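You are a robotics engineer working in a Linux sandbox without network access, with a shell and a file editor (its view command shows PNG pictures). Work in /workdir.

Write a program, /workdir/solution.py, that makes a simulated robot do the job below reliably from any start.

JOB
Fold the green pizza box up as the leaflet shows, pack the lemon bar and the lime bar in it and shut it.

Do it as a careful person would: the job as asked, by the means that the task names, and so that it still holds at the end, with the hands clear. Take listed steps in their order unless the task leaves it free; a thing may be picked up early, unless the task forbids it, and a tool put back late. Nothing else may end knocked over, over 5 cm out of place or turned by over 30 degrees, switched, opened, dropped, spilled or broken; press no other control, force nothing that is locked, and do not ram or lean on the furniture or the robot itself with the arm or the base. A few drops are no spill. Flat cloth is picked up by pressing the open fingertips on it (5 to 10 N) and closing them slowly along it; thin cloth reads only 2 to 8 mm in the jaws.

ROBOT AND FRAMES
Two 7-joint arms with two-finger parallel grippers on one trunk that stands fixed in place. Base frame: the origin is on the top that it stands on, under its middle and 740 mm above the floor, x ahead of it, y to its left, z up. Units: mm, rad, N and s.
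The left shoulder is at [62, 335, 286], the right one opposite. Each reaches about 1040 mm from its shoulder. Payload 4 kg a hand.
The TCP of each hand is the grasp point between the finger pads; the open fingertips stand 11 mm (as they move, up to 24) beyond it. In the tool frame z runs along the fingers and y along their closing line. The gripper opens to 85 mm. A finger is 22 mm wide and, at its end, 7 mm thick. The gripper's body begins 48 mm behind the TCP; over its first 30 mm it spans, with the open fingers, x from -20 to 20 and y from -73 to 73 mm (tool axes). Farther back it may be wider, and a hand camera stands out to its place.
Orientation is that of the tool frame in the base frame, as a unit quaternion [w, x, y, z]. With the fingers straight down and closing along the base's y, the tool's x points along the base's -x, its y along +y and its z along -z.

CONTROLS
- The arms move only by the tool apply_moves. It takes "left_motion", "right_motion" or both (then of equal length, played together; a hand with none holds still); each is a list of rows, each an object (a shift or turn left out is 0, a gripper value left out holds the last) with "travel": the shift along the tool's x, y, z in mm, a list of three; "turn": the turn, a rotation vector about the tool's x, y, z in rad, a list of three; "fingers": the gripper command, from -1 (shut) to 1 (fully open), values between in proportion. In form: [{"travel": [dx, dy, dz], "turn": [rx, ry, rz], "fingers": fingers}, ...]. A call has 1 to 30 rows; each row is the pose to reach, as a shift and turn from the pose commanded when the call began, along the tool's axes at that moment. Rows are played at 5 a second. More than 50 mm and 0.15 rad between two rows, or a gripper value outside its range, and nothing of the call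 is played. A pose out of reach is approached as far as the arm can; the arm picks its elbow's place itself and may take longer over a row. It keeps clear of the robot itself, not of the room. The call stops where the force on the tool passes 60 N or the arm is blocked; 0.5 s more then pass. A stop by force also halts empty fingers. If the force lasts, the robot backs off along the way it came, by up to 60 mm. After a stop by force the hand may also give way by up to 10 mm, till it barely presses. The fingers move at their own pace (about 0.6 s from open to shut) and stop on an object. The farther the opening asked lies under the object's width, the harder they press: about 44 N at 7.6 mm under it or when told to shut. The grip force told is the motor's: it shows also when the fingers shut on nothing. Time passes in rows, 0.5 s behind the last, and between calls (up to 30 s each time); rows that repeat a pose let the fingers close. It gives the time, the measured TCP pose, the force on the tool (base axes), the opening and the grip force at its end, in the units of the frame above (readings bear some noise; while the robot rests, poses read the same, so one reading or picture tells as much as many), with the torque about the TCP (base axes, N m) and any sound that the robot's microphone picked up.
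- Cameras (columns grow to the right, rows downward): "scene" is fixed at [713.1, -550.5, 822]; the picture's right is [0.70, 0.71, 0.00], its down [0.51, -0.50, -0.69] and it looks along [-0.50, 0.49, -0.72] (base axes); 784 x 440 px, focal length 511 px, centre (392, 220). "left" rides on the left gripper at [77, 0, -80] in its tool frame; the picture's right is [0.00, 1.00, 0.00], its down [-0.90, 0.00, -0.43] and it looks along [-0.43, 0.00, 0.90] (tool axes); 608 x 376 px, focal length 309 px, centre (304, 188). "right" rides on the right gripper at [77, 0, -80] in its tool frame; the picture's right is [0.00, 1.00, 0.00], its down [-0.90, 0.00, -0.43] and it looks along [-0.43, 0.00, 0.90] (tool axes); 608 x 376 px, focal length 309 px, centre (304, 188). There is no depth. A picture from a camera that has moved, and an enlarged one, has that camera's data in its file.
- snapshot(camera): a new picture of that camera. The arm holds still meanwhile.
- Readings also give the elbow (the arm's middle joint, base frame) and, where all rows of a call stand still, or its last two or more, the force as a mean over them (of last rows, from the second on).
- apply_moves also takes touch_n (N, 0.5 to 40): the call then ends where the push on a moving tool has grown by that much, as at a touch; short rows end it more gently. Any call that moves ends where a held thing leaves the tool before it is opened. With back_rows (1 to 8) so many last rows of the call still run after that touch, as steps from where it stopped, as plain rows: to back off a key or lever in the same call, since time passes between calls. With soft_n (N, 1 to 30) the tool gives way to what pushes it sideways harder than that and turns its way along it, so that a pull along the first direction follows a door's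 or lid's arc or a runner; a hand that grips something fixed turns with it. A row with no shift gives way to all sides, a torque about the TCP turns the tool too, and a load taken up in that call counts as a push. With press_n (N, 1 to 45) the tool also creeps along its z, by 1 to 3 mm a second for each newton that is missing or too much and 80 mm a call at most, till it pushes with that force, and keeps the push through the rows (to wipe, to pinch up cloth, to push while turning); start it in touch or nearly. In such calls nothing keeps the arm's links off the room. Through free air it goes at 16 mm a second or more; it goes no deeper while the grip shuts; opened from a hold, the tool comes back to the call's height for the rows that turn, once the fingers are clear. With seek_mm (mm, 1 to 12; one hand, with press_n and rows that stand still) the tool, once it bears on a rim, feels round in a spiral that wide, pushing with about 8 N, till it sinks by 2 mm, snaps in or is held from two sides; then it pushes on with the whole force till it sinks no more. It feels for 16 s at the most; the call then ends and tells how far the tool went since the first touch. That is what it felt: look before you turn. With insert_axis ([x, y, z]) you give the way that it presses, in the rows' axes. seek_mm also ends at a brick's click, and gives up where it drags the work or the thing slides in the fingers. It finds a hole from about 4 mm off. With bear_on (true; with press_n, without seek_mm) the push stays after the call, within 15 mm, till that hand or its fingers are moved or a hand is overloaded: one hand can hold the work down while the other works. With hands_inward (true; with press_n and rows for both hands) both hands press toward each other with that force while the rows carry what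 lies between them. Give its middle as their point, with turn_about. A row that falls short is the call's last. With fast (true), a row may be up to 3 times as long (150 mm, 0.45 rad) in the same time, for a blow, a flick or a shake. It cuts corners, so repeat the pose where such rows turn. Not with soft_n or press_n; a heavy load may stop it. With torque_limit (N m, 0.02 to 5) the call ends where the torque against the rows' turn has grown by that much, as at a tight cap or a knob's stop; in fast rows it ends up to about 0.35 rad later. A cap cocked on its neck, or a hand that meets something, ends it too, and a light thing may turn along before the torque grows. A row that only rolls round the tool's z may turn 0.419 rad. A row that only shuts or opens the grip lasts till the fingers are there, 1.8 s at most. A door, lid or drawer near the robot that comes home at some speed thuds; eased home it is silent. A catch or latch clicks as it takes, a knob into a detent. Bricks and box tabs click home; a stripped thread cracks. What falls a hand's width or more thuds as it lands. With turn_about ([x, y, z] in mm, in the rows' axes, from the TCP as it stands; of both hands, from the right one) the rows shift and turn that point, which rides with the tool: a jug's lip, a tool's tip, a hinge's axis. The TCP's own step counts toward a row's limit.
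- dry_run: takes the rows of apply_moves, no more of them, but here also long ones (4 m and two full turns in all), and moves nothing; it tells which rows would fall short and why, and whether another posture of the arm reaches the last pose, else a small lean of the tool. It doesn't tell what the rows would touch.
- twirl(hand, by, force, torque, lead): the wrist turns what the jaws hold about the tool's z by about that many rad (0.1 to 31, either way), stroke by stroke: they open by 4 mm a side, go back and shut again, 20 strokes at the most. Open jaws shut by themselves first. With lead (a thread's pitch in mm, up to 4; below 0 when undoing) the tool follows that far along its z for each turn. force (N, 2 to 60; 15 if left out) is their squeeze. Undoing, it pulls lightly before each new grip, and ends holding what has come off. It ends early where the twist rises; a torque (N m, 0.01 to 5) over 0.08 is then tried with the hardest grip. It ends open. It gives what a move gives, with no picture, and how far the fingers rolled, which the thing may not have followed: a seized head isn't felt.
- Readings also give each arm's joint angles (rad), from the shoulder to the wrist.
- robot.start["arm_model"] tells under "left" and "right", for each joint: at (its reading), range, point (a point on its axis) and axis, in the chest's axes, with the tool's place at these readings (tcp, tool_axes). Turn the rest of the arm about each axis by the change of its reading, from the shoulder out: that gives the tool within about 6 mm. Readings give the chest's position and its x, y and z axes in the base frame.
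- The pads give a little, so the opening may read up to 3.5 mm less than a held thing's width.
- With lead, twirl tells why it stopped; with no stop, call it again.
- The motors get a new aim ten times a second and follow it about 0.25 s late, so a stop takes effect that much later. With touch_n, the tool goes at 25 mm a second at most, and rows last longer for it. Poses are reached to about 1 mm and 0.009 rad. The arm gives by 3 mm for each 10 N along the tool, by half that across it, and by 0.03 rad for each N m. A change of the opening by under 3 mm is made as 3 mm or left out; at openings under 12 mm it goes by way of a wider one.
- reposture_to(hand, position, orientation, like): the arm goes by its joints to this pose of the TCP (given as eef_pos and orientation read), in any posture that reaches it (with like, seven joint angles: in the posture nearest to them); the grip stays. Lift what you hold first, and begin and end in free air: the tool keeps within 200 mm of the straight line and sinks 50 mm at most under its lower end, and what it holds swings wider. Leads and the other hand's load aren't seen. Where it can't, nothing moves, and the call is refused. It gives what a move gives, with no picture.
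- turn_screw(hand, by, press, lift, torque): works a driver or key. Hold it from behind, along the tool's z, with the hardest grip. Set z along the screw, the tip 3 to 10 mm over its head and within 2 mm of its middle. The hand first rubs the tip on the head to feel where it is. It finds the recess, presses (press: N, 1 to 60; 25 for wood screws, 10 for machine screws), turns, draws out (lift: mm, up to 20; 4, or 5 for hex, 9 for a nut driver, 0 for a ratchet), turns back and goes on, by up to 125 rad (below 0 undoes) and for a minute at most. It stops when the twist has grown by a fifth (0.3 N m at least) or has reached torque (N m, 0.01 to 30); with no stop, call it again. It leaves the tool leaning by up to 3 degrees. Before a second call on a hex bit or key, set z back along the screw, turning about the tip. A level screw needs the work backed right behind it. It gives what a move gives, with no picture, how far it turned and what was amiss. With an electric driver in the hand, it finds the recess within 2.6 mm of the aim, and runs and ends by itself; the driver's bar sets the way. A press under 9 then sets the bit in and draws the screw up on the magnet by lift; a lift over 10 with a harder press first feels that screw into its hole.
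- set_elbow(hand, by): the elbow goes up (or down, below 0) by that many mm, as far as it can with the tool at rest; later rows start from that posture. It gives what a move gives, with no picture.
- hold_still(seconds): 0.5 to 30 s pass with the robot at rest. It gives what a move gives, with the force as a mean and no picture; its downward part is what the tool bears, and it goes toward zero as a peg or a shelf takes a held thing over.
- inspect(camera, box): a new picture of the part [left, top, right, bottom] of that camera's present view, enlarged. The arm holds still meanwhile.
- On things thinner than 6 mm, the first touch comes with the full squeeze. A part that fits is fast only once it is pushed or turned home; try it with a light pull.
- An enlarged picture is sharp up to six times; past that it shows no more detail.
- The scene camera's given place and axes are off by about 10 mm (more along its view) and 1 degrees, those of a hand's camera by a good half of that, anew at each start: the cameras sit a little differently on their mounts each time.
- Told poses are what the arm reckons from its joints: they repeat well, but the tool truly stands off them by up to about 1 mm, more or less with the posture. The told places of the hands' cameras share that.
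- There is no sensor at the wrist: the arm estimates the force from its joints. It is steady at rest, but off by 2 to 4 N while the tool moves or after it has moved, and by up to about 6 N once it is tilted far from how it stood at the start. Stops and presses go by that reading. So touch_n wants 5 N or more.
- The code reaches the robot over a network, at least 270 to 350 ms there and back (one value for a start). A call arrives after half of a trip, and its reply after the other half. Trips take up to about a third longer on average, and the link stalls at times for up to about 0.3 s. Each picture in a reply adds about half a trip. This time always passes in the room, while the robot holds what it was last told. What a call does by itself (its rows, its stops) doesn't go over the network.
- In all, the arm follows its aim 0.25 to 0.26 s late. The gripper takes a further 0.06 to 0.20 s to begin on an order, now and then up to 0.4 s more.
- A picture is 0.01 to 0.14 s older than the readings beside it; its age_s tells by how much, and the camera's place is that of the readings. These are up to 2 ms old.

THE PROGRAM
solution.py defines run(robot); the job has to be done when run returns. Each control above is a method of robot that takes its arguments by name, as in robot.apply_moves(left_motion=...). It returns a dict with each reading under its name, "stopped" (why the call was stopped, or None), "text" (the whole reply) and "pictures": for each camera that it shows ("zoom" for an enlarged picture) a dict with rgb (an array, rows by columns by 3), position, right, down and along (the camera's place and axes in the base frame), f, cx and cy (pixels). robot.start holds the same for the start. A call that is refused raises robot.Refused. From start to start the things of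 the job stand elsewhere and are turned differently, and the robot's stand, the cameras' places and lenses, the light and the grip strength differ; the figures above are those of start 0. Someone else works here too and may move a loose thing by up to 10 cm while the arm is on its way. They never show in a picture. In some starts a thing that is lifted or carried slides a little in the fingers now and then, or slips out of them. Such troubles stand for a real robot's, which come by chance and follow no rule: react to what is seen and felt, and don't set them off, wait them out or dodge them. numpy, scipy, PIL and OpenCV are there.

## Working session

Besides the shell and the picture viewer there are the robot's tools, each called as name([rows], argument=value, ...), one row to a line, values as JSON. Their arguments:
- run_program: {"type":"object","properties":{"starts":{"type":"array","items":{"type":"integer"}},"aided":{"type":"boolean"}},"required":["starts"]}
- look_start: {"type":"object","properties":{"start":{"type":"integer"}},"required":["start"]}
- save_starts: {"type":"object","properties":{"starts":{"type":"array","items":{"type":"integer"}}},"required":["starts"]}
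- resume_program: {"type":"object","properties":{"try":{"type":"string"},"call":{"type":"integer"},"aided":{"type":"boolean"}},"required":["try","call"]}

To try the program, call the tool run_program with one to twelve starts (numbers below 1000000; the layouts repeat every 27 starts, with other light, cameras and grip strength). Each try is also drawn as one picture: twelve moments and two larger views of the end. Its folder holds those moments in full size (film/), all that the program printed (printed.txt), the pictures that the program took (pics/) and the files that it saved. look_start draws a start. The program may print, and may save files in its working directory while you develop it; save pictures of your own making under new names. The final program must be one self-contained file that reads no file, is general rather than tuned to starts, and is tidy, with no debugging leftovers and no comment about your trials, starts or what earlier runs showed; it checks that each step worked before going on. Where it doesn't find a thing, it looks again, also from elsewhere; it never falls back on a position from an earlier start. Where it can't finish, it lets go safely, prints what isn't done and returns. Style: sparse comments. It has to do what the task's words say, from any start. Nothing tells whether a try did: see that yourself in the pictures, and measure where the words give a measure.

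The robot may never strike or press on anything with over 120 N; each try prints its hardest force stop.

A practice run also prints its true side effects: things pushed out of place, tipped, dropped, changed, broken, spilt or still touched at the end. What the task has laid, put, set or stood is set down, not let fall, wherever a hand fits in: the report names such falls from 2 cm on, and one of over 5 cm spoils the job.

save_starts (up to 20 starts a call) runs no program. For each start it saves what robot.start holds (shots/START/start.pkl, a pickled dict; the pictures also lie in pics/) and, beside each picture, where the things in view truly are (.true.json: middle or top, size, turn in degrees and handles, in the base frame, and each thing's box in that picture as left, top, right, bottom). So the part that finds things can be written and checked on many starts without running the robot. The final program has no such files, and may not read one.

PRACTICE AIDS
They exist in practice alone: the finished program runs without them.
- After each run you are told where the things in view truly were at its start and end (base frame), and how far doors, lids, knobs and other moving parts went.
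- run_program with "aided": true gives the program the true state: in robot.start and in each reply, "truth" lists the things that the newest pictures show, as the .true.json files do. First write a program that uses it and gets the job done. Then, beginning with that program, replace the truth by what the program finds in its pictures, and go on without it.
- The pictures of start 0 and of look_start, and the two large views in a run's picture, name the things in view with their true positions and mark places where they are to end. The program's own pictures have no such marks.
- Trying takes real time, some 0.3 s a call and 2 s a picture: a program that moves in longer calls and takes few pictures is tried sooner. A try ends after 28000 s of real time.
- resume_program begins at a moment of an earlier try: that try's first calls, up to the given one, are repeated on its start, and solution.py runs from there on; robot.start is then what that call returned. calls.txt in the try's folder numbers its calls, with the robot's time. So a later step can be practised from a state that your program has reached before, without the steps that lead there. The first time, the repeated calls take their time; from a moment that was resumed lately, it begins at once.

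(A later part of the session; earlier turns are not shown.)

```bash
cd /workdir && cat t_aid.py rs.py lg.sh lc.sh roll.py stats.py stub.py st.sh t4.py
```

```text
# ---- dev patch: logs, saved views, truth
import pickle, time, traceback
OVERRIDE = False
LOG, SHOTS = [], []
NAMES = {'left side': ('side', -1), 'right side': ('side', 1), 'back wall': 'back', 'front wall': 'front', 'wall top': 'rim', 'inner wall': 'inner', 'lid': 'lid', 'lid flap': 'flap',
         'left lid wing': ('wing', -1), 'right lid wing': ('wing', 1), 'left back ear': ('ear', -1, 1), 'right back ear': ('ear', 1, 1), 'left front ear': ('ear', -1, -1), 'right front ear': ('ear', 1, -1)}
TRUTH = dict(angles={}, bars={}, spot=None, tilt={})
def short(k): return k if isinstance(k, str) else k[0][0] + ''.join('-+'[v > 0] for v in k[1:])
def label(st): return type(st).__name__ + (' ' + short(st.panel) if hasattr(st, 'panel') else '')
def I(v): return ' '.join(str(int(round(x))) for x in v)
def absorb(r):
    old = dict(TRUTH['angles']), TRUTH['spot'], dict(TRUTH['bars']); o = []
    for t in r.get('truth') or []:
        n = t['name']
        if n == 'green pizza box': TRUTH['spot'] = np.r_[t['centre'][:2], wrap(t['yaw'] - 90) + 90]; TRUTH['tilt']['box'] = t.get('tilt')
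        elif n[16:] in NAMES and 'now' in t: TRUTH['angles'][NAMES[n[16:]]] = t['now']
        elif n.endswith(' bar') and n[:-4] in BARS: TRUTH['bars'][n[:-4]] = np.r_[t['centre'][:2], wrap(t['yaw'] - 90, 180)]; TRUTH['tilt'][n] = (t.get('tilt'), t['centre'][2])
    o += [f'{short(k)}={v:.0f}' for k, v in TRUTH['angles'].items() if abs(v - old[0].get(k, 0)) > 0.9]
    if TRUTH['spot'] is not None and (old[1] is None or moved(old[1], TRUTH['spot']) > 0.9): o.append(f"box({I(TRUTH['spot'])})")
    o += [f"{k}({I(v)}){TRUTH['tilt'][k + ' bar']}" for k, v in TRUTH['bars'].items() if k not in old[2] or moved(old[2][k], v) > 1.5]
    return ' '.join(o)
class Spy:
    def __init__(s, robot): s.r, s.start, s.Refused, s.n = robot, robot.start, robot.Refused, 0; absorb(robot.start)
    def __getattr__(s, name):
        def call(**k):
            r = getattr(s.r, name)(**k); s.n += 1; t = absorb(r)
            if name == 'dry_run': LOG.append('  #dry ' + r['text'][:300].replace('\n', ' ')); return r
            o = f"  #{s.n} {r.get('time', 0):.0f}s {name[:5]}"
            if name != 'snapshot':
                for h in HANDS:
                    m = k.get(h + '_motion')
                    o += f" |{h[0]}" + (f"*{len(m)} p({I(r[h + '_eef_pos'])}) w{r[h + '_gripper_width']:.0f}/{r[h + '_gripper_force']:.0f}" if m else '') + f" F({I(r[h + '_contact_force'])})"
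                o += ' ' + ' '.join(l[:150] for l in r['text'].split('\n') if l and not l.startswith(('time', 'left_', 'right_', 'chest', 'pictures', 'left joints', 'right joints', 'stops so')))
            if name != 'snapshot' or t: LOG.append(o + (' T: ' + t if t else ''))
            return r
        return call
def spy_on(cls, name, f):
    g = getattr(cls, name)
    def h(self, *a, **k):
        LOG.append(f(self, *a, **k)); flush(); return g(self, *a, **k)
    setattr(cls, name, h)
def flush():
    open('log.txt', 'w').write('\n'.join(LOG) + '\n'); pickle.dump(SHOTS, open('shots.pkl', 'wb'))
def wayinfo(w):
    q = w.poses[1]; hd, ln = stance(q.R); return f'({I(q.p)}) h{hd:.0f} l({I(ln)})'
spy_on(Job, 'do', lambda s, st, roles: f"DO {label(st)} try{s.tries[st]} box({I(s.spot)}) " + ' '.join(f'{h}:{wayinfo(w)}' for h, w in roles.items()))
spy_on(Job, 'drag', lambda s, h, w, sp: f'DRAG {h} {wayinfo(w)} ({I(sp[0])})->({I(sp[-1])}) n{len(sp)}')
spy_on(Job, 'carry', lambda s, n, h, i, k, g, f: f'CARRY {n} {h} {i}/{k} ({I(s.bars[n])})->({I(g())})')
spy_on(Job, 'recover', lambda s, t: f'TROUBLE {t} @' + '<'.join(f.name for f in traceback.extract_tb(t.__traceback__)[::-1][:5]))
spy_on(Job, 'stand_back', lambda s, p, e: f'STANDBACK {e} {s.sought}')
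_shoot = Job.shoot
def shoot(self, hands=HANDS):
    V = _shoot(self, hands)
    SHOTS.append(dict(call=self.arms.robot.n, last={k: v for k, v in self.arms.last.items() if k not in ('pictures', 'truth')}, told=[(v.told, v.f, v.centre) for v in V],
                      mounts=self.mounts.errors.copy(), trust=self.mounts.trust.copy(), spot=self.spot, angles=dict(self.angles), bars=dict(self.bars), by=traceback.extract_stack()[-2].name,
                      step=getattr(self, 'watching', None), truth=pickle.loads(pickle.dumps(TRUTH))))
    return V
Job.shoot = shoot
_make_out = Job.make_out
def make_out(self, views):
    ok = _make_out(self, views)
    if ok: pickle.dump(dict(height=self.room.height, table=self.room.table, spot=self.spot, bars=self.bars), open('room.pkl', 'wb')); LOG.append(f'ROOM box({I(self.spot)}) ' + ' '.join(f'{k}({I(v)})' for k, v in self.bars.items()) + f' table({I(self.room.table.ravel())})')
    return ok
Job.make_out = make_out
_fit, FITS = fit_box, []
def fit_box(*a, **k):
    f = _fit(*a, **k); FITS.append(f); del FITS[:-1]; return f
_study = study
def study(*a):
    f = _study(*a); LOG.append(f'  ~ ({I(f.spot)}) sh{f.share:.2f} d{f.doubt:.1f} ' + ' '.join(f'{short(k)}={f.angles[k]:.0f}±{f.blur[k]:.0f}' for k in a[-1])); return f
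_confirm = Job.confirm_box
def confirm(self):
    try: _confirm(self)
    finally: f = FITS[-1]; LOG.append(f'  ~ confirm {np.round(f.spot - self.spot, 1)} sh{f.share:.2f} d{f.doubt:.1f}')
Job.confirm_box = confirm
_look = Job.look
def look(self, step=Step()):
    self.watching = label(step) if type(step) is not Step else None
    _look(self, step)
    o = 'SEE ' + (label(step) + ' ' + ' '.join(f'{short(k)}={self.angles.get(k, 0):.0f}' for k in step.watch) if self.watching else '')
    if TRUTH['spot'] is not None:
        o += f" err({np.round(self.spot - TRUTH['spot'], 1)}) " + ' '.join(f'{short(k)}:{self.angles.get(k, 0) - v:+.0f}' for k, v in TRUTH['angles'].items() if abs(self.angles.get(k, 0) - v) > 6)
    LOG.append(o if self.watching else '  ' + o); self.watching = None
Job.look = look
_run = run
def run(robot):
    t = time.time()
    try: _run(Spy(robot))
    except Exception: LOG.append(traceback.format_exc()); print(traceback.format_exc(limit=-2)[-300:])
    finally: LOG.append(f'END real {time.time() - t:.0f}s'); flush()
# rs.py RUN:CALL:STAGE[:snippet] ... : patch that restores the job's state for resume_program
import sys,pickle,base64,zlib
ALL={}
for arg in sys.argv[1:]:
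    run,call,stage,*snip=arg.split(':',3); call=int(call)
    S=[s for s in pickle.load(open(f'runs/{run}/shots.pkl','rb')) if s['call']<=call][-1]
    st={k:S[k] for k in ('mounts','trust','spot','angles','bars')}; st['room']=pickle.load(open(f'runs/{run}/room.pkl','rb')); st['stage']=stage; st['snip']=''.join(snip)
    t=float([l for l in open(f'runs/{run}/calls.txt') if l.split()[0]==str(call)][0].split()[1]); ALL[t]=st
    print(run,t,S['call'],S['spot'].round(),{k:round(v) for k,v in S['angles'].items() if isinstance(k,str)})
open('t_res.py','w').write(f'''
import base64, zlib
ALL = pickle.loads(zlib.decompress(base64.b64decode({base64.b64encode(zlib.compress(pickle.dumps(ALL)))!r})))
def survey(self):
    ST = ALL[min(ALL, key=lambda t: abs(t - self.arms.last['time']))]; pickle.dump(ST['room'], open('room.pkl', 'wb'))
    self.room = Room.__new__(Room); self.room.build(ST['room']['height']); self.room.table = ST['room']['table']
    self.mounts.errors, self.mounts.trust, self.spot, self.angles, self.bars = (ST[k] for k in ('mounts', 'trust', 'spot', 'angles', 'bars'))
    steps = list(itertools.chain(*self.order)); k = [type(s).__name__ + (short(s.panel) if hasattr(s, 'panel') else '') for s in steps].index(ST['stage'])
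    self.left = frozenset(steps[k:]); step = steps[k]
    for h in HANDS: self.arms.aim[h] = self.arms.aim[h].opened(0 if self.arms.width(h) < 3 else round(self.arms.width(h)))
    self.plan, self.pilot = Plan(self.room, self.spot, self.order), Pilot(self.arms, self.room)
    self.unchecked = Step(); self.plan.reckon(self.bars.values()); self.note_things()
    exec(ST['snip'])
Job.survey = survey
''')
#!/bin/bash
# lg.sh RUN from-pattern nlines
d=$(ls -d runs/$1 | tail -1)
if [ -z "$2" ]; then grep -v '^  #' $d/log.txt | cut -c1-170; else grep -m1 -A${3:-20} -E "$2" $d/log.txt | cut -c1-${4:-230}; fi
#!/bin/bash
# lc.sh RUN pattern n width : compact log
./lg.sh $1 "$2" ${3:-20} 500 | sed -E 's/ apply//; s/the commanded pose.*T:/T:/; s/; the commanded pose.*//; s/ w0\/[0-9]+//g; s/hand out of reach, approached as far as the arm can/OOR/; s/\|[lr] F\(-?[0-3] -?[0-3] -?[0-3]\) //g' | grep -v '^  ~ [c]\|^  SEE' | cut -c1-${4:-170}
import sys,re,glob
for f in sorted(sum([glob.glob(f'runs/{a}/log.txt') for a in sys.argv[1:]],[])):
    L=open(f).read().split('\n'); A={}; on=False; out=[]
    for l in L:
        if 'T:' in l: A.update({k:int(v) for k,v in re.findall(r'(\S+)=(-?\d+)',l.split('T:')[1])})
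        if l.startswith('DO Roll'): on=True; out=[re.search(r'try\d',l)[0]+' '+re.search(r'(left|right):\((\S+).*?h(\S+) l\((\S+)',l).expand(r'\1 x\2 h\3 l\4')+' s%d/%d e%d/%d'%tuple(A.get(k,0) for k in('s-','s+','e--','e+-'))]; h=out[0].split()[1][0]
        elif on and l.startswith('  SEE'): out.append(re.search(r'err\(\[(.*?)\]',l)[1])
        elif on and (m:=re.search(r'\|'+h+r'\*(1[0-9]|2[0-9]) p\(\S+ \S+ (\d+)\).*?F\((.*?)\)',l)) and int(m[2])<110 or on and 'hold_' in l:
            F=re.search(r'\|'+h+r'.*?F\((.*?)\)',l)[1].split(); F=[int(x) for x in F]
            out.append(f"[{A.get('front')} {A.get('rim')} {A.get('inner')} F{(F[0]**2+F[1]**2)**.5:.0f}/{F[2]}]")
        elif on and l.startswith('SEE Roll'):
            on=False
            if out[0].startswith('try0'): print(f[5:-8],' '.join(out),'->',A.get('front'),A.get('rim'),A.get('inner'))
import sys,re,glob,collections
S=collections.defaultdict(list)
for f in sorted(sum([glob.glob(f'runs/{a}/log.txt') for a in sys.argv[1:]],[])):
    cur=None
    for l in open(f):
        if l.startswith('DO '):
            m=re.match(r'DO (\w+) ?(\S*) try(\d)',l); ln=[round((int(a)**2+int(b)**2)**.5) for a,b in re.findall(r' l\((\S+) (\S+)\)',l)]; cur=(m[1],m[2],int(m[3]),ln); tr=''
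        elif l.startswith('TROUBLE') and cur: tr='T'
        elif l.startswith('SEE ') and cur and l.split()[1]==cur[0]:
            v=re.search(r'=(-?\d+)',l); k=cur[0]+(' '+cur[1][0] if cur[0]=='Fold' else '')
            S[k,cur[3][0]].append((v[1] if v else '.')+tr+("'"*cur[2])+('h' if len(cur[3])>1 and cur[3][1]>15 else '')); cur=None
for k in sorted(S): print(k,' '.join(S[k]))
# kinematic dry run of the executor on the surveyed rooms
exec(open('t4.py').read().split("if __name__")[0])
import traceback
class Stub:
    class Refused(Exception): pass
    def __init__(s):
        s.q={h:lens_at(np.multiply((250,430,480),[1,SIDE[h],1]),90*SIDE[h]) for h in HANDS}; s.t=0; s.calls=0; s.start=s.reply(); s.minslack=99
    def reply(s):
        r=dict(text='heard: click, click',stopped=None,time=s.t)
        for h,q in s.q.items():
            x,y,z,w=Rotation.from_matrix(q.R).as_quat()
            r.update({h+'_eef_pos':q.p+[0,0,4]*np.array(q.p[2]<23.5),h+'_orientation':[w,x,y,z],h+'_gripper_width':q.w,h+'_gripper_force':3*(30<q.w<47),h+'_contact_force':[0,0,0],h+'_joint angles':joints_for(h,q),h+'_elbow':arm_shape(h,q.p,q.R)[0]})
        return r
    def apply_moves(s,**k):
        for h in HANDS:
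            rows=k.get(h+'_motion')
            if rows:
                assert len(rows)<=30; p,R,_=s.q[h]; a=s.q[h]
                for r in rows:
                    b=Pose(p+R@r['travel'],R@turn(np.degrees(r['turn'])),round((r['fingers']+1)*42.5,3))
                    assert norm(b.p-a.p)<=50 and norm(turn_of(a.R.T@b.R))<8.55,(norm(b.p-a.p),norm(turn_of(a.R.T@b.R))); a=b
                    s.minslack=min(s.minslack,arm_shape(h,b.p,b.R)[3])
                s.q[h]=b; n=len(rows)
        s.t+=n/5+.9; s.calls+=1; return s.reply()
    def dry_run(s,**k): return dict(text='')
    def hold_still(s,seconds): s.t+=seconds+.4; return s.reply()
def survey(self):
    self.room,self.spot,B=room_of(N); self.bars=dict(zip(BARS,B))
    self.plan=Plan(self.room,self.spot,self.order); self.plan.reckon(self.bars.values()); self.pilot=Pilot(self.arms,self.room); self.note_things()
    self.arms.force=lambda h:np.zeros(3)
def look(self,step=Step()):
    self.arms.robot.t+=1
    if type(step) is not Step:
        if step.seen_from_afar: self.stand_back(place(box_points({**self.angles,**step.result},50),self.spot),False)
        self.angles={**self.angles,**step.result}; out.append(f'{label(step)}')
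    self.sought.clear(); self.plan.reckon(self.bars.values())
    self.note_things()
Job.survey,Job.look=survey,look
Job.confirm_box=lambda s:None
Job.shoot=lambda s,h=HANDS:[]
def find_bar(views,name,box,near=None): return near
def wrapm(name,f):
    g=getattr(Job,name)
    def h(self,*a): out.append(f(self,*a)); return g(self,*a)
    setattr(Job,name,h)
wrapm('drag',lambda s,h,w,sp:f'drag{h[0]}{np.round(sp[-1]).astype(int).tolist()}')
wrapm('carry',lambda s,n,h,i,k,g,f:f'carry:{n},{h[0]}{np.round(s.bars[n]).astype(int).tolist()}>{np.round(g()).astype(int).tolist()}')
wrapm('recover',lambda s,t:f'!!{t}')
_s=Flight.search
def search(self):
    t=time.time(); r=_s(self)
    if len(r)>2 or time.time()-t>2: out.append(f'<{len(r)}legs {time.time()-t:.0f}s>')
    return r
Flight.search=search
for N in map(int,sys.argv[1:]):
    out=[]; t=time.time(); R=Stub()
    try: run(R)
    except Exception: print(traceback.format_exc(limit=-3)[-400:])
    print(N,' '.join(out),f'| robot {R.t:.0f}s calls {R.calls} slack {R.minslack:.0f} cpu {time.time()-t:.0f}',flush=True)
#!/bin/bash
# st.sh list1 list2 : stub on two cores
python3 stub.py $1 > o1.txt 2>&1 & python3 stub.py $2 > o2.txt 2>&1; wait; cat o1.txt o2.txt | grep -v '^The box\|^Not done' | cut -c1-${3:-520}
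exec(open('dv.py').read())
W=pickle.load(open('rooms.pkl','rb'))
def room_of(n):
    s,B,H,tb=W[n]; R=Room.__new__(Room); R.build(H); R.table=tb; s=s.copy(); s[2]=s[2]%360 if abs(wrap(s[2]))>90 else wrap(s[2]); return R,s,list(B.values())
def label(st): return type(st).__name__[:3]+(str(getattr(st,"panel",""))[2:3]+str(getattr(st,"panel",""))[-3:-1].replace("'",'').replace(' ','').replace('(','').replace(')',''))
if __name__=='__main__':
  t=time.time(); order=stages(); print([(label(s),[len(p) for p in s.parts],len(pairings(s)) if len(s.parts)>1 else 0) for g in order for s in g],time.time()-t)
  for n in map(int,sys.argv[1:]):
    R,s,B=room_of(n); t=time.time(); P=Plan(R,s,order); t1=time.time()-t; P.reckon(B)
    left=frozenset(P.own); o=f'{n} N{len(P.stations)} {t1:.0f}s {np.round(s)} '; first=True
    bad=[label(k) for k,v in P.own.items() if v.min()==np.inf]
    while left:
        C=P.choices(left,s,B,not first); first=False
        if not C: o+=' STUCK '+label(P.pending(left)[0]); left-={P.pending(left)[0]}; continue
        c,st,stn,roles=C[0]
        if stn is not None: s=stn; o+=f'\n    ->{s.astype(int).tolist()}'
        o+=f" {label(st)}:{list(roles)[0][0]}{cast(R,st,s[None])[0][0]:.1f}"; left-={st}
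    print(o,bad,f'{time.time()-t:.0f}s')
```

```bash
cd /workdir && python3 stats.py '077*' '069*' '07[0-6]*' | cut -c1-260; cat x5.py | head -30; ls runs | tail -12
```

```text
('Ear', 0) 92 92 93 90
('Ear', 11) 92 90 88 92 91 89 90 91 89 90 90 90 91 88 90 89 91 88 88 92 91 89 90 -11 89' 89 88 92 -34T 92 91 90 90 90 91 90 90 91 91 88
('Ear', 12) 91 90T 86 88 90 92 90 89 88 89 90 92 86 88 89 91 86' 89 90 89 89 88 87
('Fold f', 10) 100 101h -5T -1T'h 102'''h 101 101 101 101h 100 101 102h 101h 100
('Fold f', 19) 0''
('Fold s', 0) 90 92h 90 92h 90 91 91h 92 90 92 90h 91 92h 91 92h 9 91'h 92h 92
('Fold s', 10) 90h 91h 91 90 89h 56 93' 90 90 90 91h 91 90 6 92' 91h 87
('Fold s', 19) 89
('Fold w', 0) 59 61 0h -0'h 59h 7h 60h -1 60' 59 59 59 57''h 60 60h 59h
('Fold w', 10) 1''h 0''' 1'''' 60'h 58 58 59 1 4' 58h 58h 58 60h 61h 59
('Fold w', 19) 60h 83 -0h -1'h -0''h -1'''h 0''''h 60h 60
('LiftFront', 0) 21 19 21 4 22' 22 21 21 21 9h 23'h 21 1 19' 11 24' 21 22
('LiftFront', 8) 22
('LiftFront', 14) 20
('Lock', 0) . . . . .' . . . . .' .'' . . . . . . . .
('LowerLid', 12) 90 91 37 89' 90h 91 33 95' 36 82' 85 93
('PressLid', 0) 90 86 90 86 84 88 89 91 88
('RaiseBack', 12) 2 2' 40h
('RaiseBack', 14) 40 40 2'' 2''' 2'''' 39 39 39 40 40 41 39
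('RaiseBack', 20) 40
('Roll', 0) 92 22Th 51''' 53''''h 19Th 94 98T' 91 91h 47T 60T' 51 86' 86'' 88''' 42'''' 23 31' 27'' 33''' 33'''' 90 90 91h 88h 51 49' 22'' 24''' 21'''' 89 90
('Roll', 8) 53'h 53''h 88'h 84 88T'' 52T''' 74T'''' 92 89h

def run(robot):
    A=Arms(robot); h='right'
    C={'A':((52,),5,0),'B':((52,49),5,0),'C':((52,),10,0),'D':((52,),1,20),'E':((52,47.5),5,0),'F':((60,),5,0)}
    for name in ('lemon bar','lime bar'):
        def where():
            t=[t for t in robot.snapshot(camera=h)['truth']+robot.snapshot(camera='scene')['truth'] if t['name']==name][0]
            spot=np.r_[t['centre'][:2],wrap(t['yaw']-90,180)]; b=angle_of(spot[0]-62,spot[1]+335); spot[2]=b+wrap(spot[2]-b,180); return spot
        spot=where(); q=tip_at(0,0,5,tool(0),w=46).opened(66)
        A.reposture(h,q.placed(spot).raised(200)); spot=where(); A.must({h:[q.placed(spot).raised(60)]},25); spot=where(); A.must({h:[q.placed(spot).raised(30),q.placed(spot)]},25)
        H=[]; dent=None
        for k in range(150):
            c='ABCDEF'[k%6]; ws,z,lean=C[c]; target=44.5 if k<72 else 43.5
            p=tip_at(0,0,z,tool(0,(lean,0)),w=46).placed(spot)
            rows=[A.aim[h].opened(60)]+between([A.aim[h].opened(60),p.opened(60)],10)+[p.opened(w) for w in ws for _ in (0,1)]
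            A.play({h:rows}); n=[0]; take=A.take
            def tk(r): take(r); n[0]+=bool(r['stopped'])
            A.take=tk; A.play({h:[p.opened(target)]*3}); A.take=take
            H.append((c,A.width(h),A.last[h+'_gripper_force'],n[0]))
            if k>3 and all(x[2]<0.8 for x in H[-3:]): dent=k; break
        S=lambda X:' '.join(f'{c}{np.mean([x[1] for x in X if x[0]==c]):.1f}/{np.mean([x[2] for x in X if x[0]==c]):.1f}'+'!'*sum(x[3] for x in X if x[0]==c) for c in C if any(x[0]==c for x in X))
        print(name[:4],'dent',dent,S(H[:72][:-3]),'|',S(H[72:-3]),'| last',' '.join(f'{c}{w:.0f}/{f:.1f}'+'!'*n for c,w,f,n in H[-7:]) if dent else '',flush=True)
        A.grip(h,66); A.must({h:[A.aim[h].raised(200)]})
077_start19
077_start2
077_start22
077_start23
077_start25
077_start26
077_start7
078_start0
079_start22
079_start25
079_start49
079_start52
```

```bash
cd /workdir && grep -v '^  #\|^  ~\|^  SEE' runs/077_start17/log.txt | tail -22 | cut -c1-170; ./lc.sh 077_start17 'DO Fold w' 22 200
```

```text
SEE LiftFront front=9 err([-1.4 -0.6  0.1]) 
DO LiftFront try1 box(210 241 0) right:(-91 -174 24) h0 l(0 0) left:(5 -15 28) h45 l(13 -13)
SEE LiftFront front=23 err([ 0.4  0.6 -0.2]) 
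DO Roll try0 box(211 242 1) right:(-20 -208 39) h90 l(0 0) left:(35 175 29) h45 l(13 13)
SEE Roll front=91 err([-1.  -0.4 -0. ]) 
DO Lock try0 box(211 239 1) right:(-40 -76 74) h90 l(0 0)
SEE Lock  err([-1.9 -1.1 -0.1]) 
DO Fold w+ try0 box(210 238 1) left:(131 227 25) h0 l(0 10) right:(-35 165 29) h135 l(13 -13)
SEE Fold w+ w+=58 err([-1.7 -0.9 -0.3]) 
DO Fold w- try0 box(215 243 3) left:(-131 258 25) h180 l(0 19) right:(40 163 29) h90 l(0 -18)
SEE Fold w- w-=-0 err([-1.7  0.3  0.1]) 
DO Fold w- try1 box(212 248 1) left:(-131 258 25) h-0 l(0 19) right:(40 163 28) h180 l(0 -18)
SEE Fold w- w-=-1 err([-0.1 -0.4 -0.1]) 
DO Fold w- try2 box(213 253 0) left:(-131 231 25) h180 l(0 19) right:(40 163 29) h90 l(0 -18)
SEE Fold w- w-=-0 err([-1.3  0.5  0.6]) 
DO Fold w- try3 box(211 258 -1) left:(-131 231 25) h-0 l(0 19) right:(40 163 28) h180 l(0 -18)
SEE Fold w- w-=-1 err([-0.6 -0.9  0.1]) 
DO Fold w- try4 box(212 261 -2) left:(-131 231 25) h180 l(0 19) right:(40 163 29) h90 l(0 -18)
SEE Fold w- w-=0 err([-0.7  0.2 -0.2]) 
DO Fold w- try5 box(210 267 -3) left:(-131 231 25) h-0 l(0 19) right:(40 163 28) h180 l(0 -18)
TROUBLE folding up a wing does not work @do<h<advance<work
END real 1145s
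DO Fold w+ try0 box(210 238 1) left:(131 227 25) h0 l(0 10) right:(-35 165 29) h135 l(13 -13)
  #360 821s |r*11 p(174 402 144) F(0 0 2) 
  #361 824s |l*8 p(336 467 144) F(-1 -3 1) 
  ~ (211 239 1) sh0.85 d1.5 
  #dry every row is in reach
  #365 828s |r*7 p(174 405 29) F(-1 -1 9)  T: box(212 240 1)
  #366 830s |r*5 p(174 408 29) F(-2 -12 36)  T: box(212 243 1)
  #369 833s |l*7 p(266 467 26) F(-4 -2 12) |r F(-2 -14 37) 
  #370 836s |l*7 p(339 467 24) F(1 -3 2) |r F(-2 -13 36) 
  #371 837s |l*2 p(334 470 25) F(9 -2 0) |r F(-2 -12 37)  T: w+=2 box(213 244 1)
  #372 838s |l*1 p(333 471 25) F(11 -1 0) |r F(-3 -11 37)  T: box(213 245 1)
  #373 840s |l*7 p(339 467 24) F(0 -2 1) |r F(-3 -10 37)  T: w+=5 box(214 246 2)
  #374 845s |l*17 p(287 467 58) F(4 -3 4) |r F(-4 -9 37)  T: w+=101 box(216 247 3)
  #375 851s hold_ |l F(3 -3 4) |r F(-3 -9 37) 
  #376 852s |l*3 p(329 467 60) F(-2 -1 0) |r F(-3 -9 37)  T: w+=58
  #377 854s |l*4 p(329 468 144) F(2 -3 0) |r*4 p(174 405 111) F(-1 2 0)  T: box(217 244 3)
  #378 855s |r*1 p(174 405 144) F(0 1 0) 
  ~ (215 243 3) sh0.88 d1.5 w+=58±1
SEE Fold w+ w+=58 err([-1.7 -0.9 -0.3]) 
DO Fold w- try0 box(215 243 3) left:(-131 258 25) h180 l(0 19) right:(40 163 29) h90 l(0 -18)
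  #381 865s |l*28 p(72 494 145) F(1 -3 1) 
```

```bash
cd /workdir && ./lc.sh 077_start17 'DO Fold w- try1' 19 200; ./lc.sh 077_start17 'DO Fold w- try2' 19 200; for r in runs/0{69,77}_start*; do grep -B1 -E '^SEE Fold w. w.=-?[0-9] ' <(grep -E '^(DO|SEE) Fold w' $r/log.txt) | grep '^DO' | sed "s|^|${r:5} |"; done | cut -c1-150
```

```text
DO Fold w- try1 box(212 248 1) left:(-131 258 25) h-0 l(0 19) right:(40 163 28) h180 l(0 -18)
  #402 910s |l*25 p(76 504 144) F(0 -2 1) |r*25 p(249 411 143) F(-1 2 2) 
  ~ (213 248 1) sh0.91 d1.5 
  #dry every row is in reach
  #406 914s |r*7 p(251 412 27) F(-2 0 6)  T: box(214 249 1)
  #407 916s |r*5 p(252 417 26) F(-4 -13 36)  T: box(215 253 1)
  #408 0s snaps T: box(215 254 1)
  #410 920s |l*7 p(149 506 26) F(-3 -2 10) |r F(-4 -13 36) 
  #411 922s |l*7 p(76 504 24) F(-3 -2 2) |r F(-4 -12 36) 
  #412 924s |l*2 p(86 505 24) F(-12 -1 3) |r F(-4 -12 35)  T: box(216 254 1)
  #413 925s |l*1 p(87 506 24) F(-13 -1 3) |r F(-3 -11 36)  T: box(216 255 1)
  #414 927s |l*7 p(77 504 24) F(0 -1 5) |r F(0 -9 36)  T: box(216 256 0)
  #415 931s |l*17 p(131 504 57) F(0 -5 2) |r F(0 -8 36)  T: box(215 258 0)
  #416 937s hold_ |l F(0 -5 2) |r F(1 -8 36) 
  #417 939s |l*3 p(87 503 60) F(2 -3 0) |r F(1 -7 36) 
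  #418 940s |l*4 p(87 503 144) F(1 -2 -2) |r*4 p(251 415 109) F(-2 2 0)  T: box(213 253 0)
  #419 942s |r*1 p(251 415 145) F(-1 1 2) 
  ~ (213 253 0) sh0.92 d1.5 w-=-1±2
DO Fold w- try2 box(213 253 0) left:(-131 231 25) h180 l(0 19) right:(40 163 29) h90 l(0 -18)
  #422 950s |l*24 p(83 484 144) F(0 0 2) |r*24 p(253 415 143) F(-3 1 2) 
  ~ (212 253 0) sh0.71 d1.6 
  #dry every row is in reach
  #426 954s |r*7 p(253 417 29) F(-2 -1 9)  T: box(213 254 0)
  #427 956s |r*5 p(254 420 29) F(-4 -12 36)  T: box(214 257 0)
  #428 0s snaps T: box(215 258 0)
  #430 960s |l*7 p(154 484 26) F(0 -3 9) |r F(-4 -13 36) 
  #431 963s |l*7 p(81 484 24) F(1 -1 4) |r F(-4 -12 36) 
  #432 964s |l*2 p(90 484 24) F(-10 -2 4) |r F(-3 -11 36)  T: box(215 259 0)
  #433 966s |l*8 p(82 484 24) F(0 -2 4) |r F(-2 -11 37)  T: box(214 260 -1)
  #434 971s |l*18 p(136 484 57) F(0 -3 2) |r F(-2 -9 36)  T: box(213 262 -2)
  #435 977s hold_ |r F(-1 -9 36)  T: box(213 262 -1)
  #436 978s |l*3 p(91 484 60) F(1 -2 1) |r F(-2 -8 36) 
  #437 980s |l*4 p(91 484 144) F(1 -1 -1) |r*4 p(252 417 111) F(0 2 1)  T: box(212 257 -2)
  #438 982s |r*1 p(253 417 143) F(-1 0 2) 
  ~ (211 258 -1) sh0.72 d1.5 w-=-0±1
SEE Fold w- w-=-0 err([-1.3  0.5  0.6]) 
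069_start2 DO Fold w- try0 box(149 3 12) right:(-131 180 24) h180 l(0 0) left:(45 165 28) h45 l(13 -13)
069_start2 DO Fold w- try1 box(150 1 11) right:(-131 180 24) h180 l(0 0) left:(45 165 28) h-135 l(13 -13)
069_start2 DO Fold w- try2 box(143 1 10) right:(-131 176 25) h180 l(0 -10) left:(45 165 29) h-45 l(13 -13)
069_start2 DO Fold w- try3 box(150 1 -12) right:(-131 176 25) h180 l(0 -10) left:(43 212 29) h-45 l(7 -7)
069_start2 DO Fold w- try4 box(152 -2 -12) right:(-131 176 25) h180 l(0 -10) left:(44 215 28) h90 l(10 0)
069_start21 DO Fold w+ try0 box(259 91 182) left:(131 250 24) h0 l(0 0) right:(-45 220 29) h-45 l(-13 13)
069_start8 DO Fold w- try0 box(255 -45 180) right:(-131 180 24) h180 l(0 0) left:(43 167 28) h-135 l(7 -7)
077_start13 DO Fold w+ try0 box(284 -20 181) left:(131 191 25) h0 l(0 -10) right:(-43 218 28) h-135 l(-7 7)
077_start13 DO Fold w+ try1 box(292 -20 179) left:(131 191 25) h0 l(0 -10) right:(-44 215 28) h90 l(-10 0)
077_start17 DO Fold w- try0 box(215 243 3) left:(-131 258 25) h180 l(0 19) right:(40 163 29) h90 l(0 -18)
077_start17 DO Fold w- try1 box(212 248 1) left:(-131 258 25) h-0 l(0 19) right:(40 163 28) h180 l(0 -18)
077_start17 DO Fold w- try2 box(213 253 0) left:(-131 231 25) h180 l(0 19) right:(40 163 29) h90 l(0 -18)
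077_start17 DO Fold w- try3 box(211 258 -1) left:(-131 231 25) h-0 l(0 19) right:(40 163 28) h180 l(0 -18)
077_start17 DO Fold w- try4 box(212 261 -2) left:(-131 231 25) h180 l(0 19) right:(40 163 29) h90 l(0 -18)
```

```bash
cd /workdir; cat x_base.py | head -40; sed -n 398,406p runs/077_start17/calls.txt
```

```text
import types
def rig(robot):
    R = Spy(robot); A = Arms(R); R.snapshot(camera='left'); R.snapshot(camera='right')
    P = Pilot.__new__(Pilot); P.arms = A
    for h in HANDS: A.aim[h] = A.aim[h].opened(0 if A.width(h) < 3 else round(A.width(h)))
    return R, A, P
def pick(step, part, p, heading, lean=None):
    def d(w):
        q = w.poses[1]; hd, ln = stance(q.R)
        return norm(q.p[:2] - p[:2]) + abs(wrap(hd - heading)) + (0 if lean is None else 3 * norm(ln - lean))
    return min(step.parts[part], key=d)
def experiment(f):
    def run(robot):
        try: f(*rig(robot))
        except Exception: LOG.append(traceback.format_exc()[-400:])
        flush()
    return run
398 900.2 s apply_moves
399 901.5 s apply_moves
400 901.9 s snapshot
401 902.5 s snapshot
402 910.1 s apply_moves
403 910.5 s snapshot
404 911.1 s snapshot
405 912.1 s dry_run
406 914.4 s apply_moves
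```

```bash
cd /workdir && ./lc.sh 069_start2 'DO Fold w- try0' 16 150 | tail -11; echo; ./lc.sh 069_start8 'DO Fold w- try0' 17 150| tail -12; echo;  ./lc.sh 077_start13 'DO Fold w\+ try0' 17 150 | tail -12
```

```text
  #212 501s |r*9 p(-15 154 144) F(0 2 1) 
  #213 502s |l*3 p(161 174 144) F(-2 2 1) 
  ~ (150 1 12) sh0.88 d1.6 
  #216 506s |l*7 p(162 170 26) F(-3 1 17) 
  #217 508s |l*5 p(162 170 25) F(-2 2 39) 
  #220 511s |l F(-2 2 39) |r*7 p(56 166 27) F(0 -3 10) 
  #221 513s |l F(-2 1 40) |r*7 p(-15 151 24) F(0 1 1) 
  #222 514s |l F(-2 1 39) |r*2 p(-7 153 24) F(-7 1 0) 
  #223 515s |l F(-2 2 39) |r*1 p(-6 153 25) F(-9 -1 1) 
  #224 516s |l F(-2 1 39) |r*1 p(-6 153 25) F(-12 -2 2) 
  #225 519s |l F(-2 2 39) |r*7 p(-14 151 24) F(0 1 1) 

  ~ (257 -45 180) sh0.89 d1.5 
  #184 432s |l*7 p(214 -211 26) F(-2 4 10)  T: box(258 -46 180)
  #185 434s |l*5 p(214 -211 26) F(-5 16 39) 
  #188 437s |l F(-5 16 39) |r*7 p(315 -225 26) F(-2 -1 11) 
  #189 440s |l F(-5 15 39) |r*7 p(388 -226 24) F(0 1 -1) 
  #190 441s |l F(-5 15 39) |r*2 p(380 -225 25) F(5 1 -2) 
  #191 442s |l F(-5 15 39) |r*1 p(379 -225 25) F(10 0 -1) 
  #192 444s |l F(-6 14 38) |r*7 p(388 -225 24) F(0 0 0)  T: box(258 -48 180)
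  #193 449s |l F(-6 12 38) |r*18 p(334 -224 55) F(0 0 -1) 
  #194 454s hold_ |l F(-6 12 37) 
  #195 456s |l F(-6 12 37) |r*3 p(378 -225 59) F(-2 0 -1) 
  #196 458s |l*4 p(214 -211 124) F(0 0 0) |r*4 p(377 -225 144) F(0 -1 -1) 

  #234 505s |r*7 p(330 -236 26) F(-2 0 17) 
  #235 507s |r*5 p(330 -236 26) F(-4 -1 37) 
  #238 510s |l*7 p(227 -211 27) F(2 2 7) |r F(-3 -1 37) 
  #239 513s |l*7 p(155 -211 25) F(2 0 2) |r F(-3 -1 37) 
  #240 514s |l*2 p(162 -211 25) F(-3 1 3) |r F(-3 -1 37) 
  #241 515s |l*1 p(162 -211 25) F(-9 2 4) |r F(-3 -1 37) 
  #242 517s |l*7 p(154 -211 24) F(4 1 0) |r F(-2 -1 39)  T: box(288 -19 180)
  #243 522s |l*18 p(210 -211 57) F(1 1 0) |r F(0 -1 37)  T: w+=2 box(293 -19 179)
  #244 527s hold_ |r F(0 -2 37) 
  #245 529s |l*3 p(166 -211 60) F(2 1 1) |r F(0 -1 37) 
  #246 530s |l*4 p(166 -211 144) F(1 0 -1) |r*4 p(330 -236 132) F(-1 0 2) 
  ~ (293 -19 179) sh0.89 d1.6 w+=1±1
```

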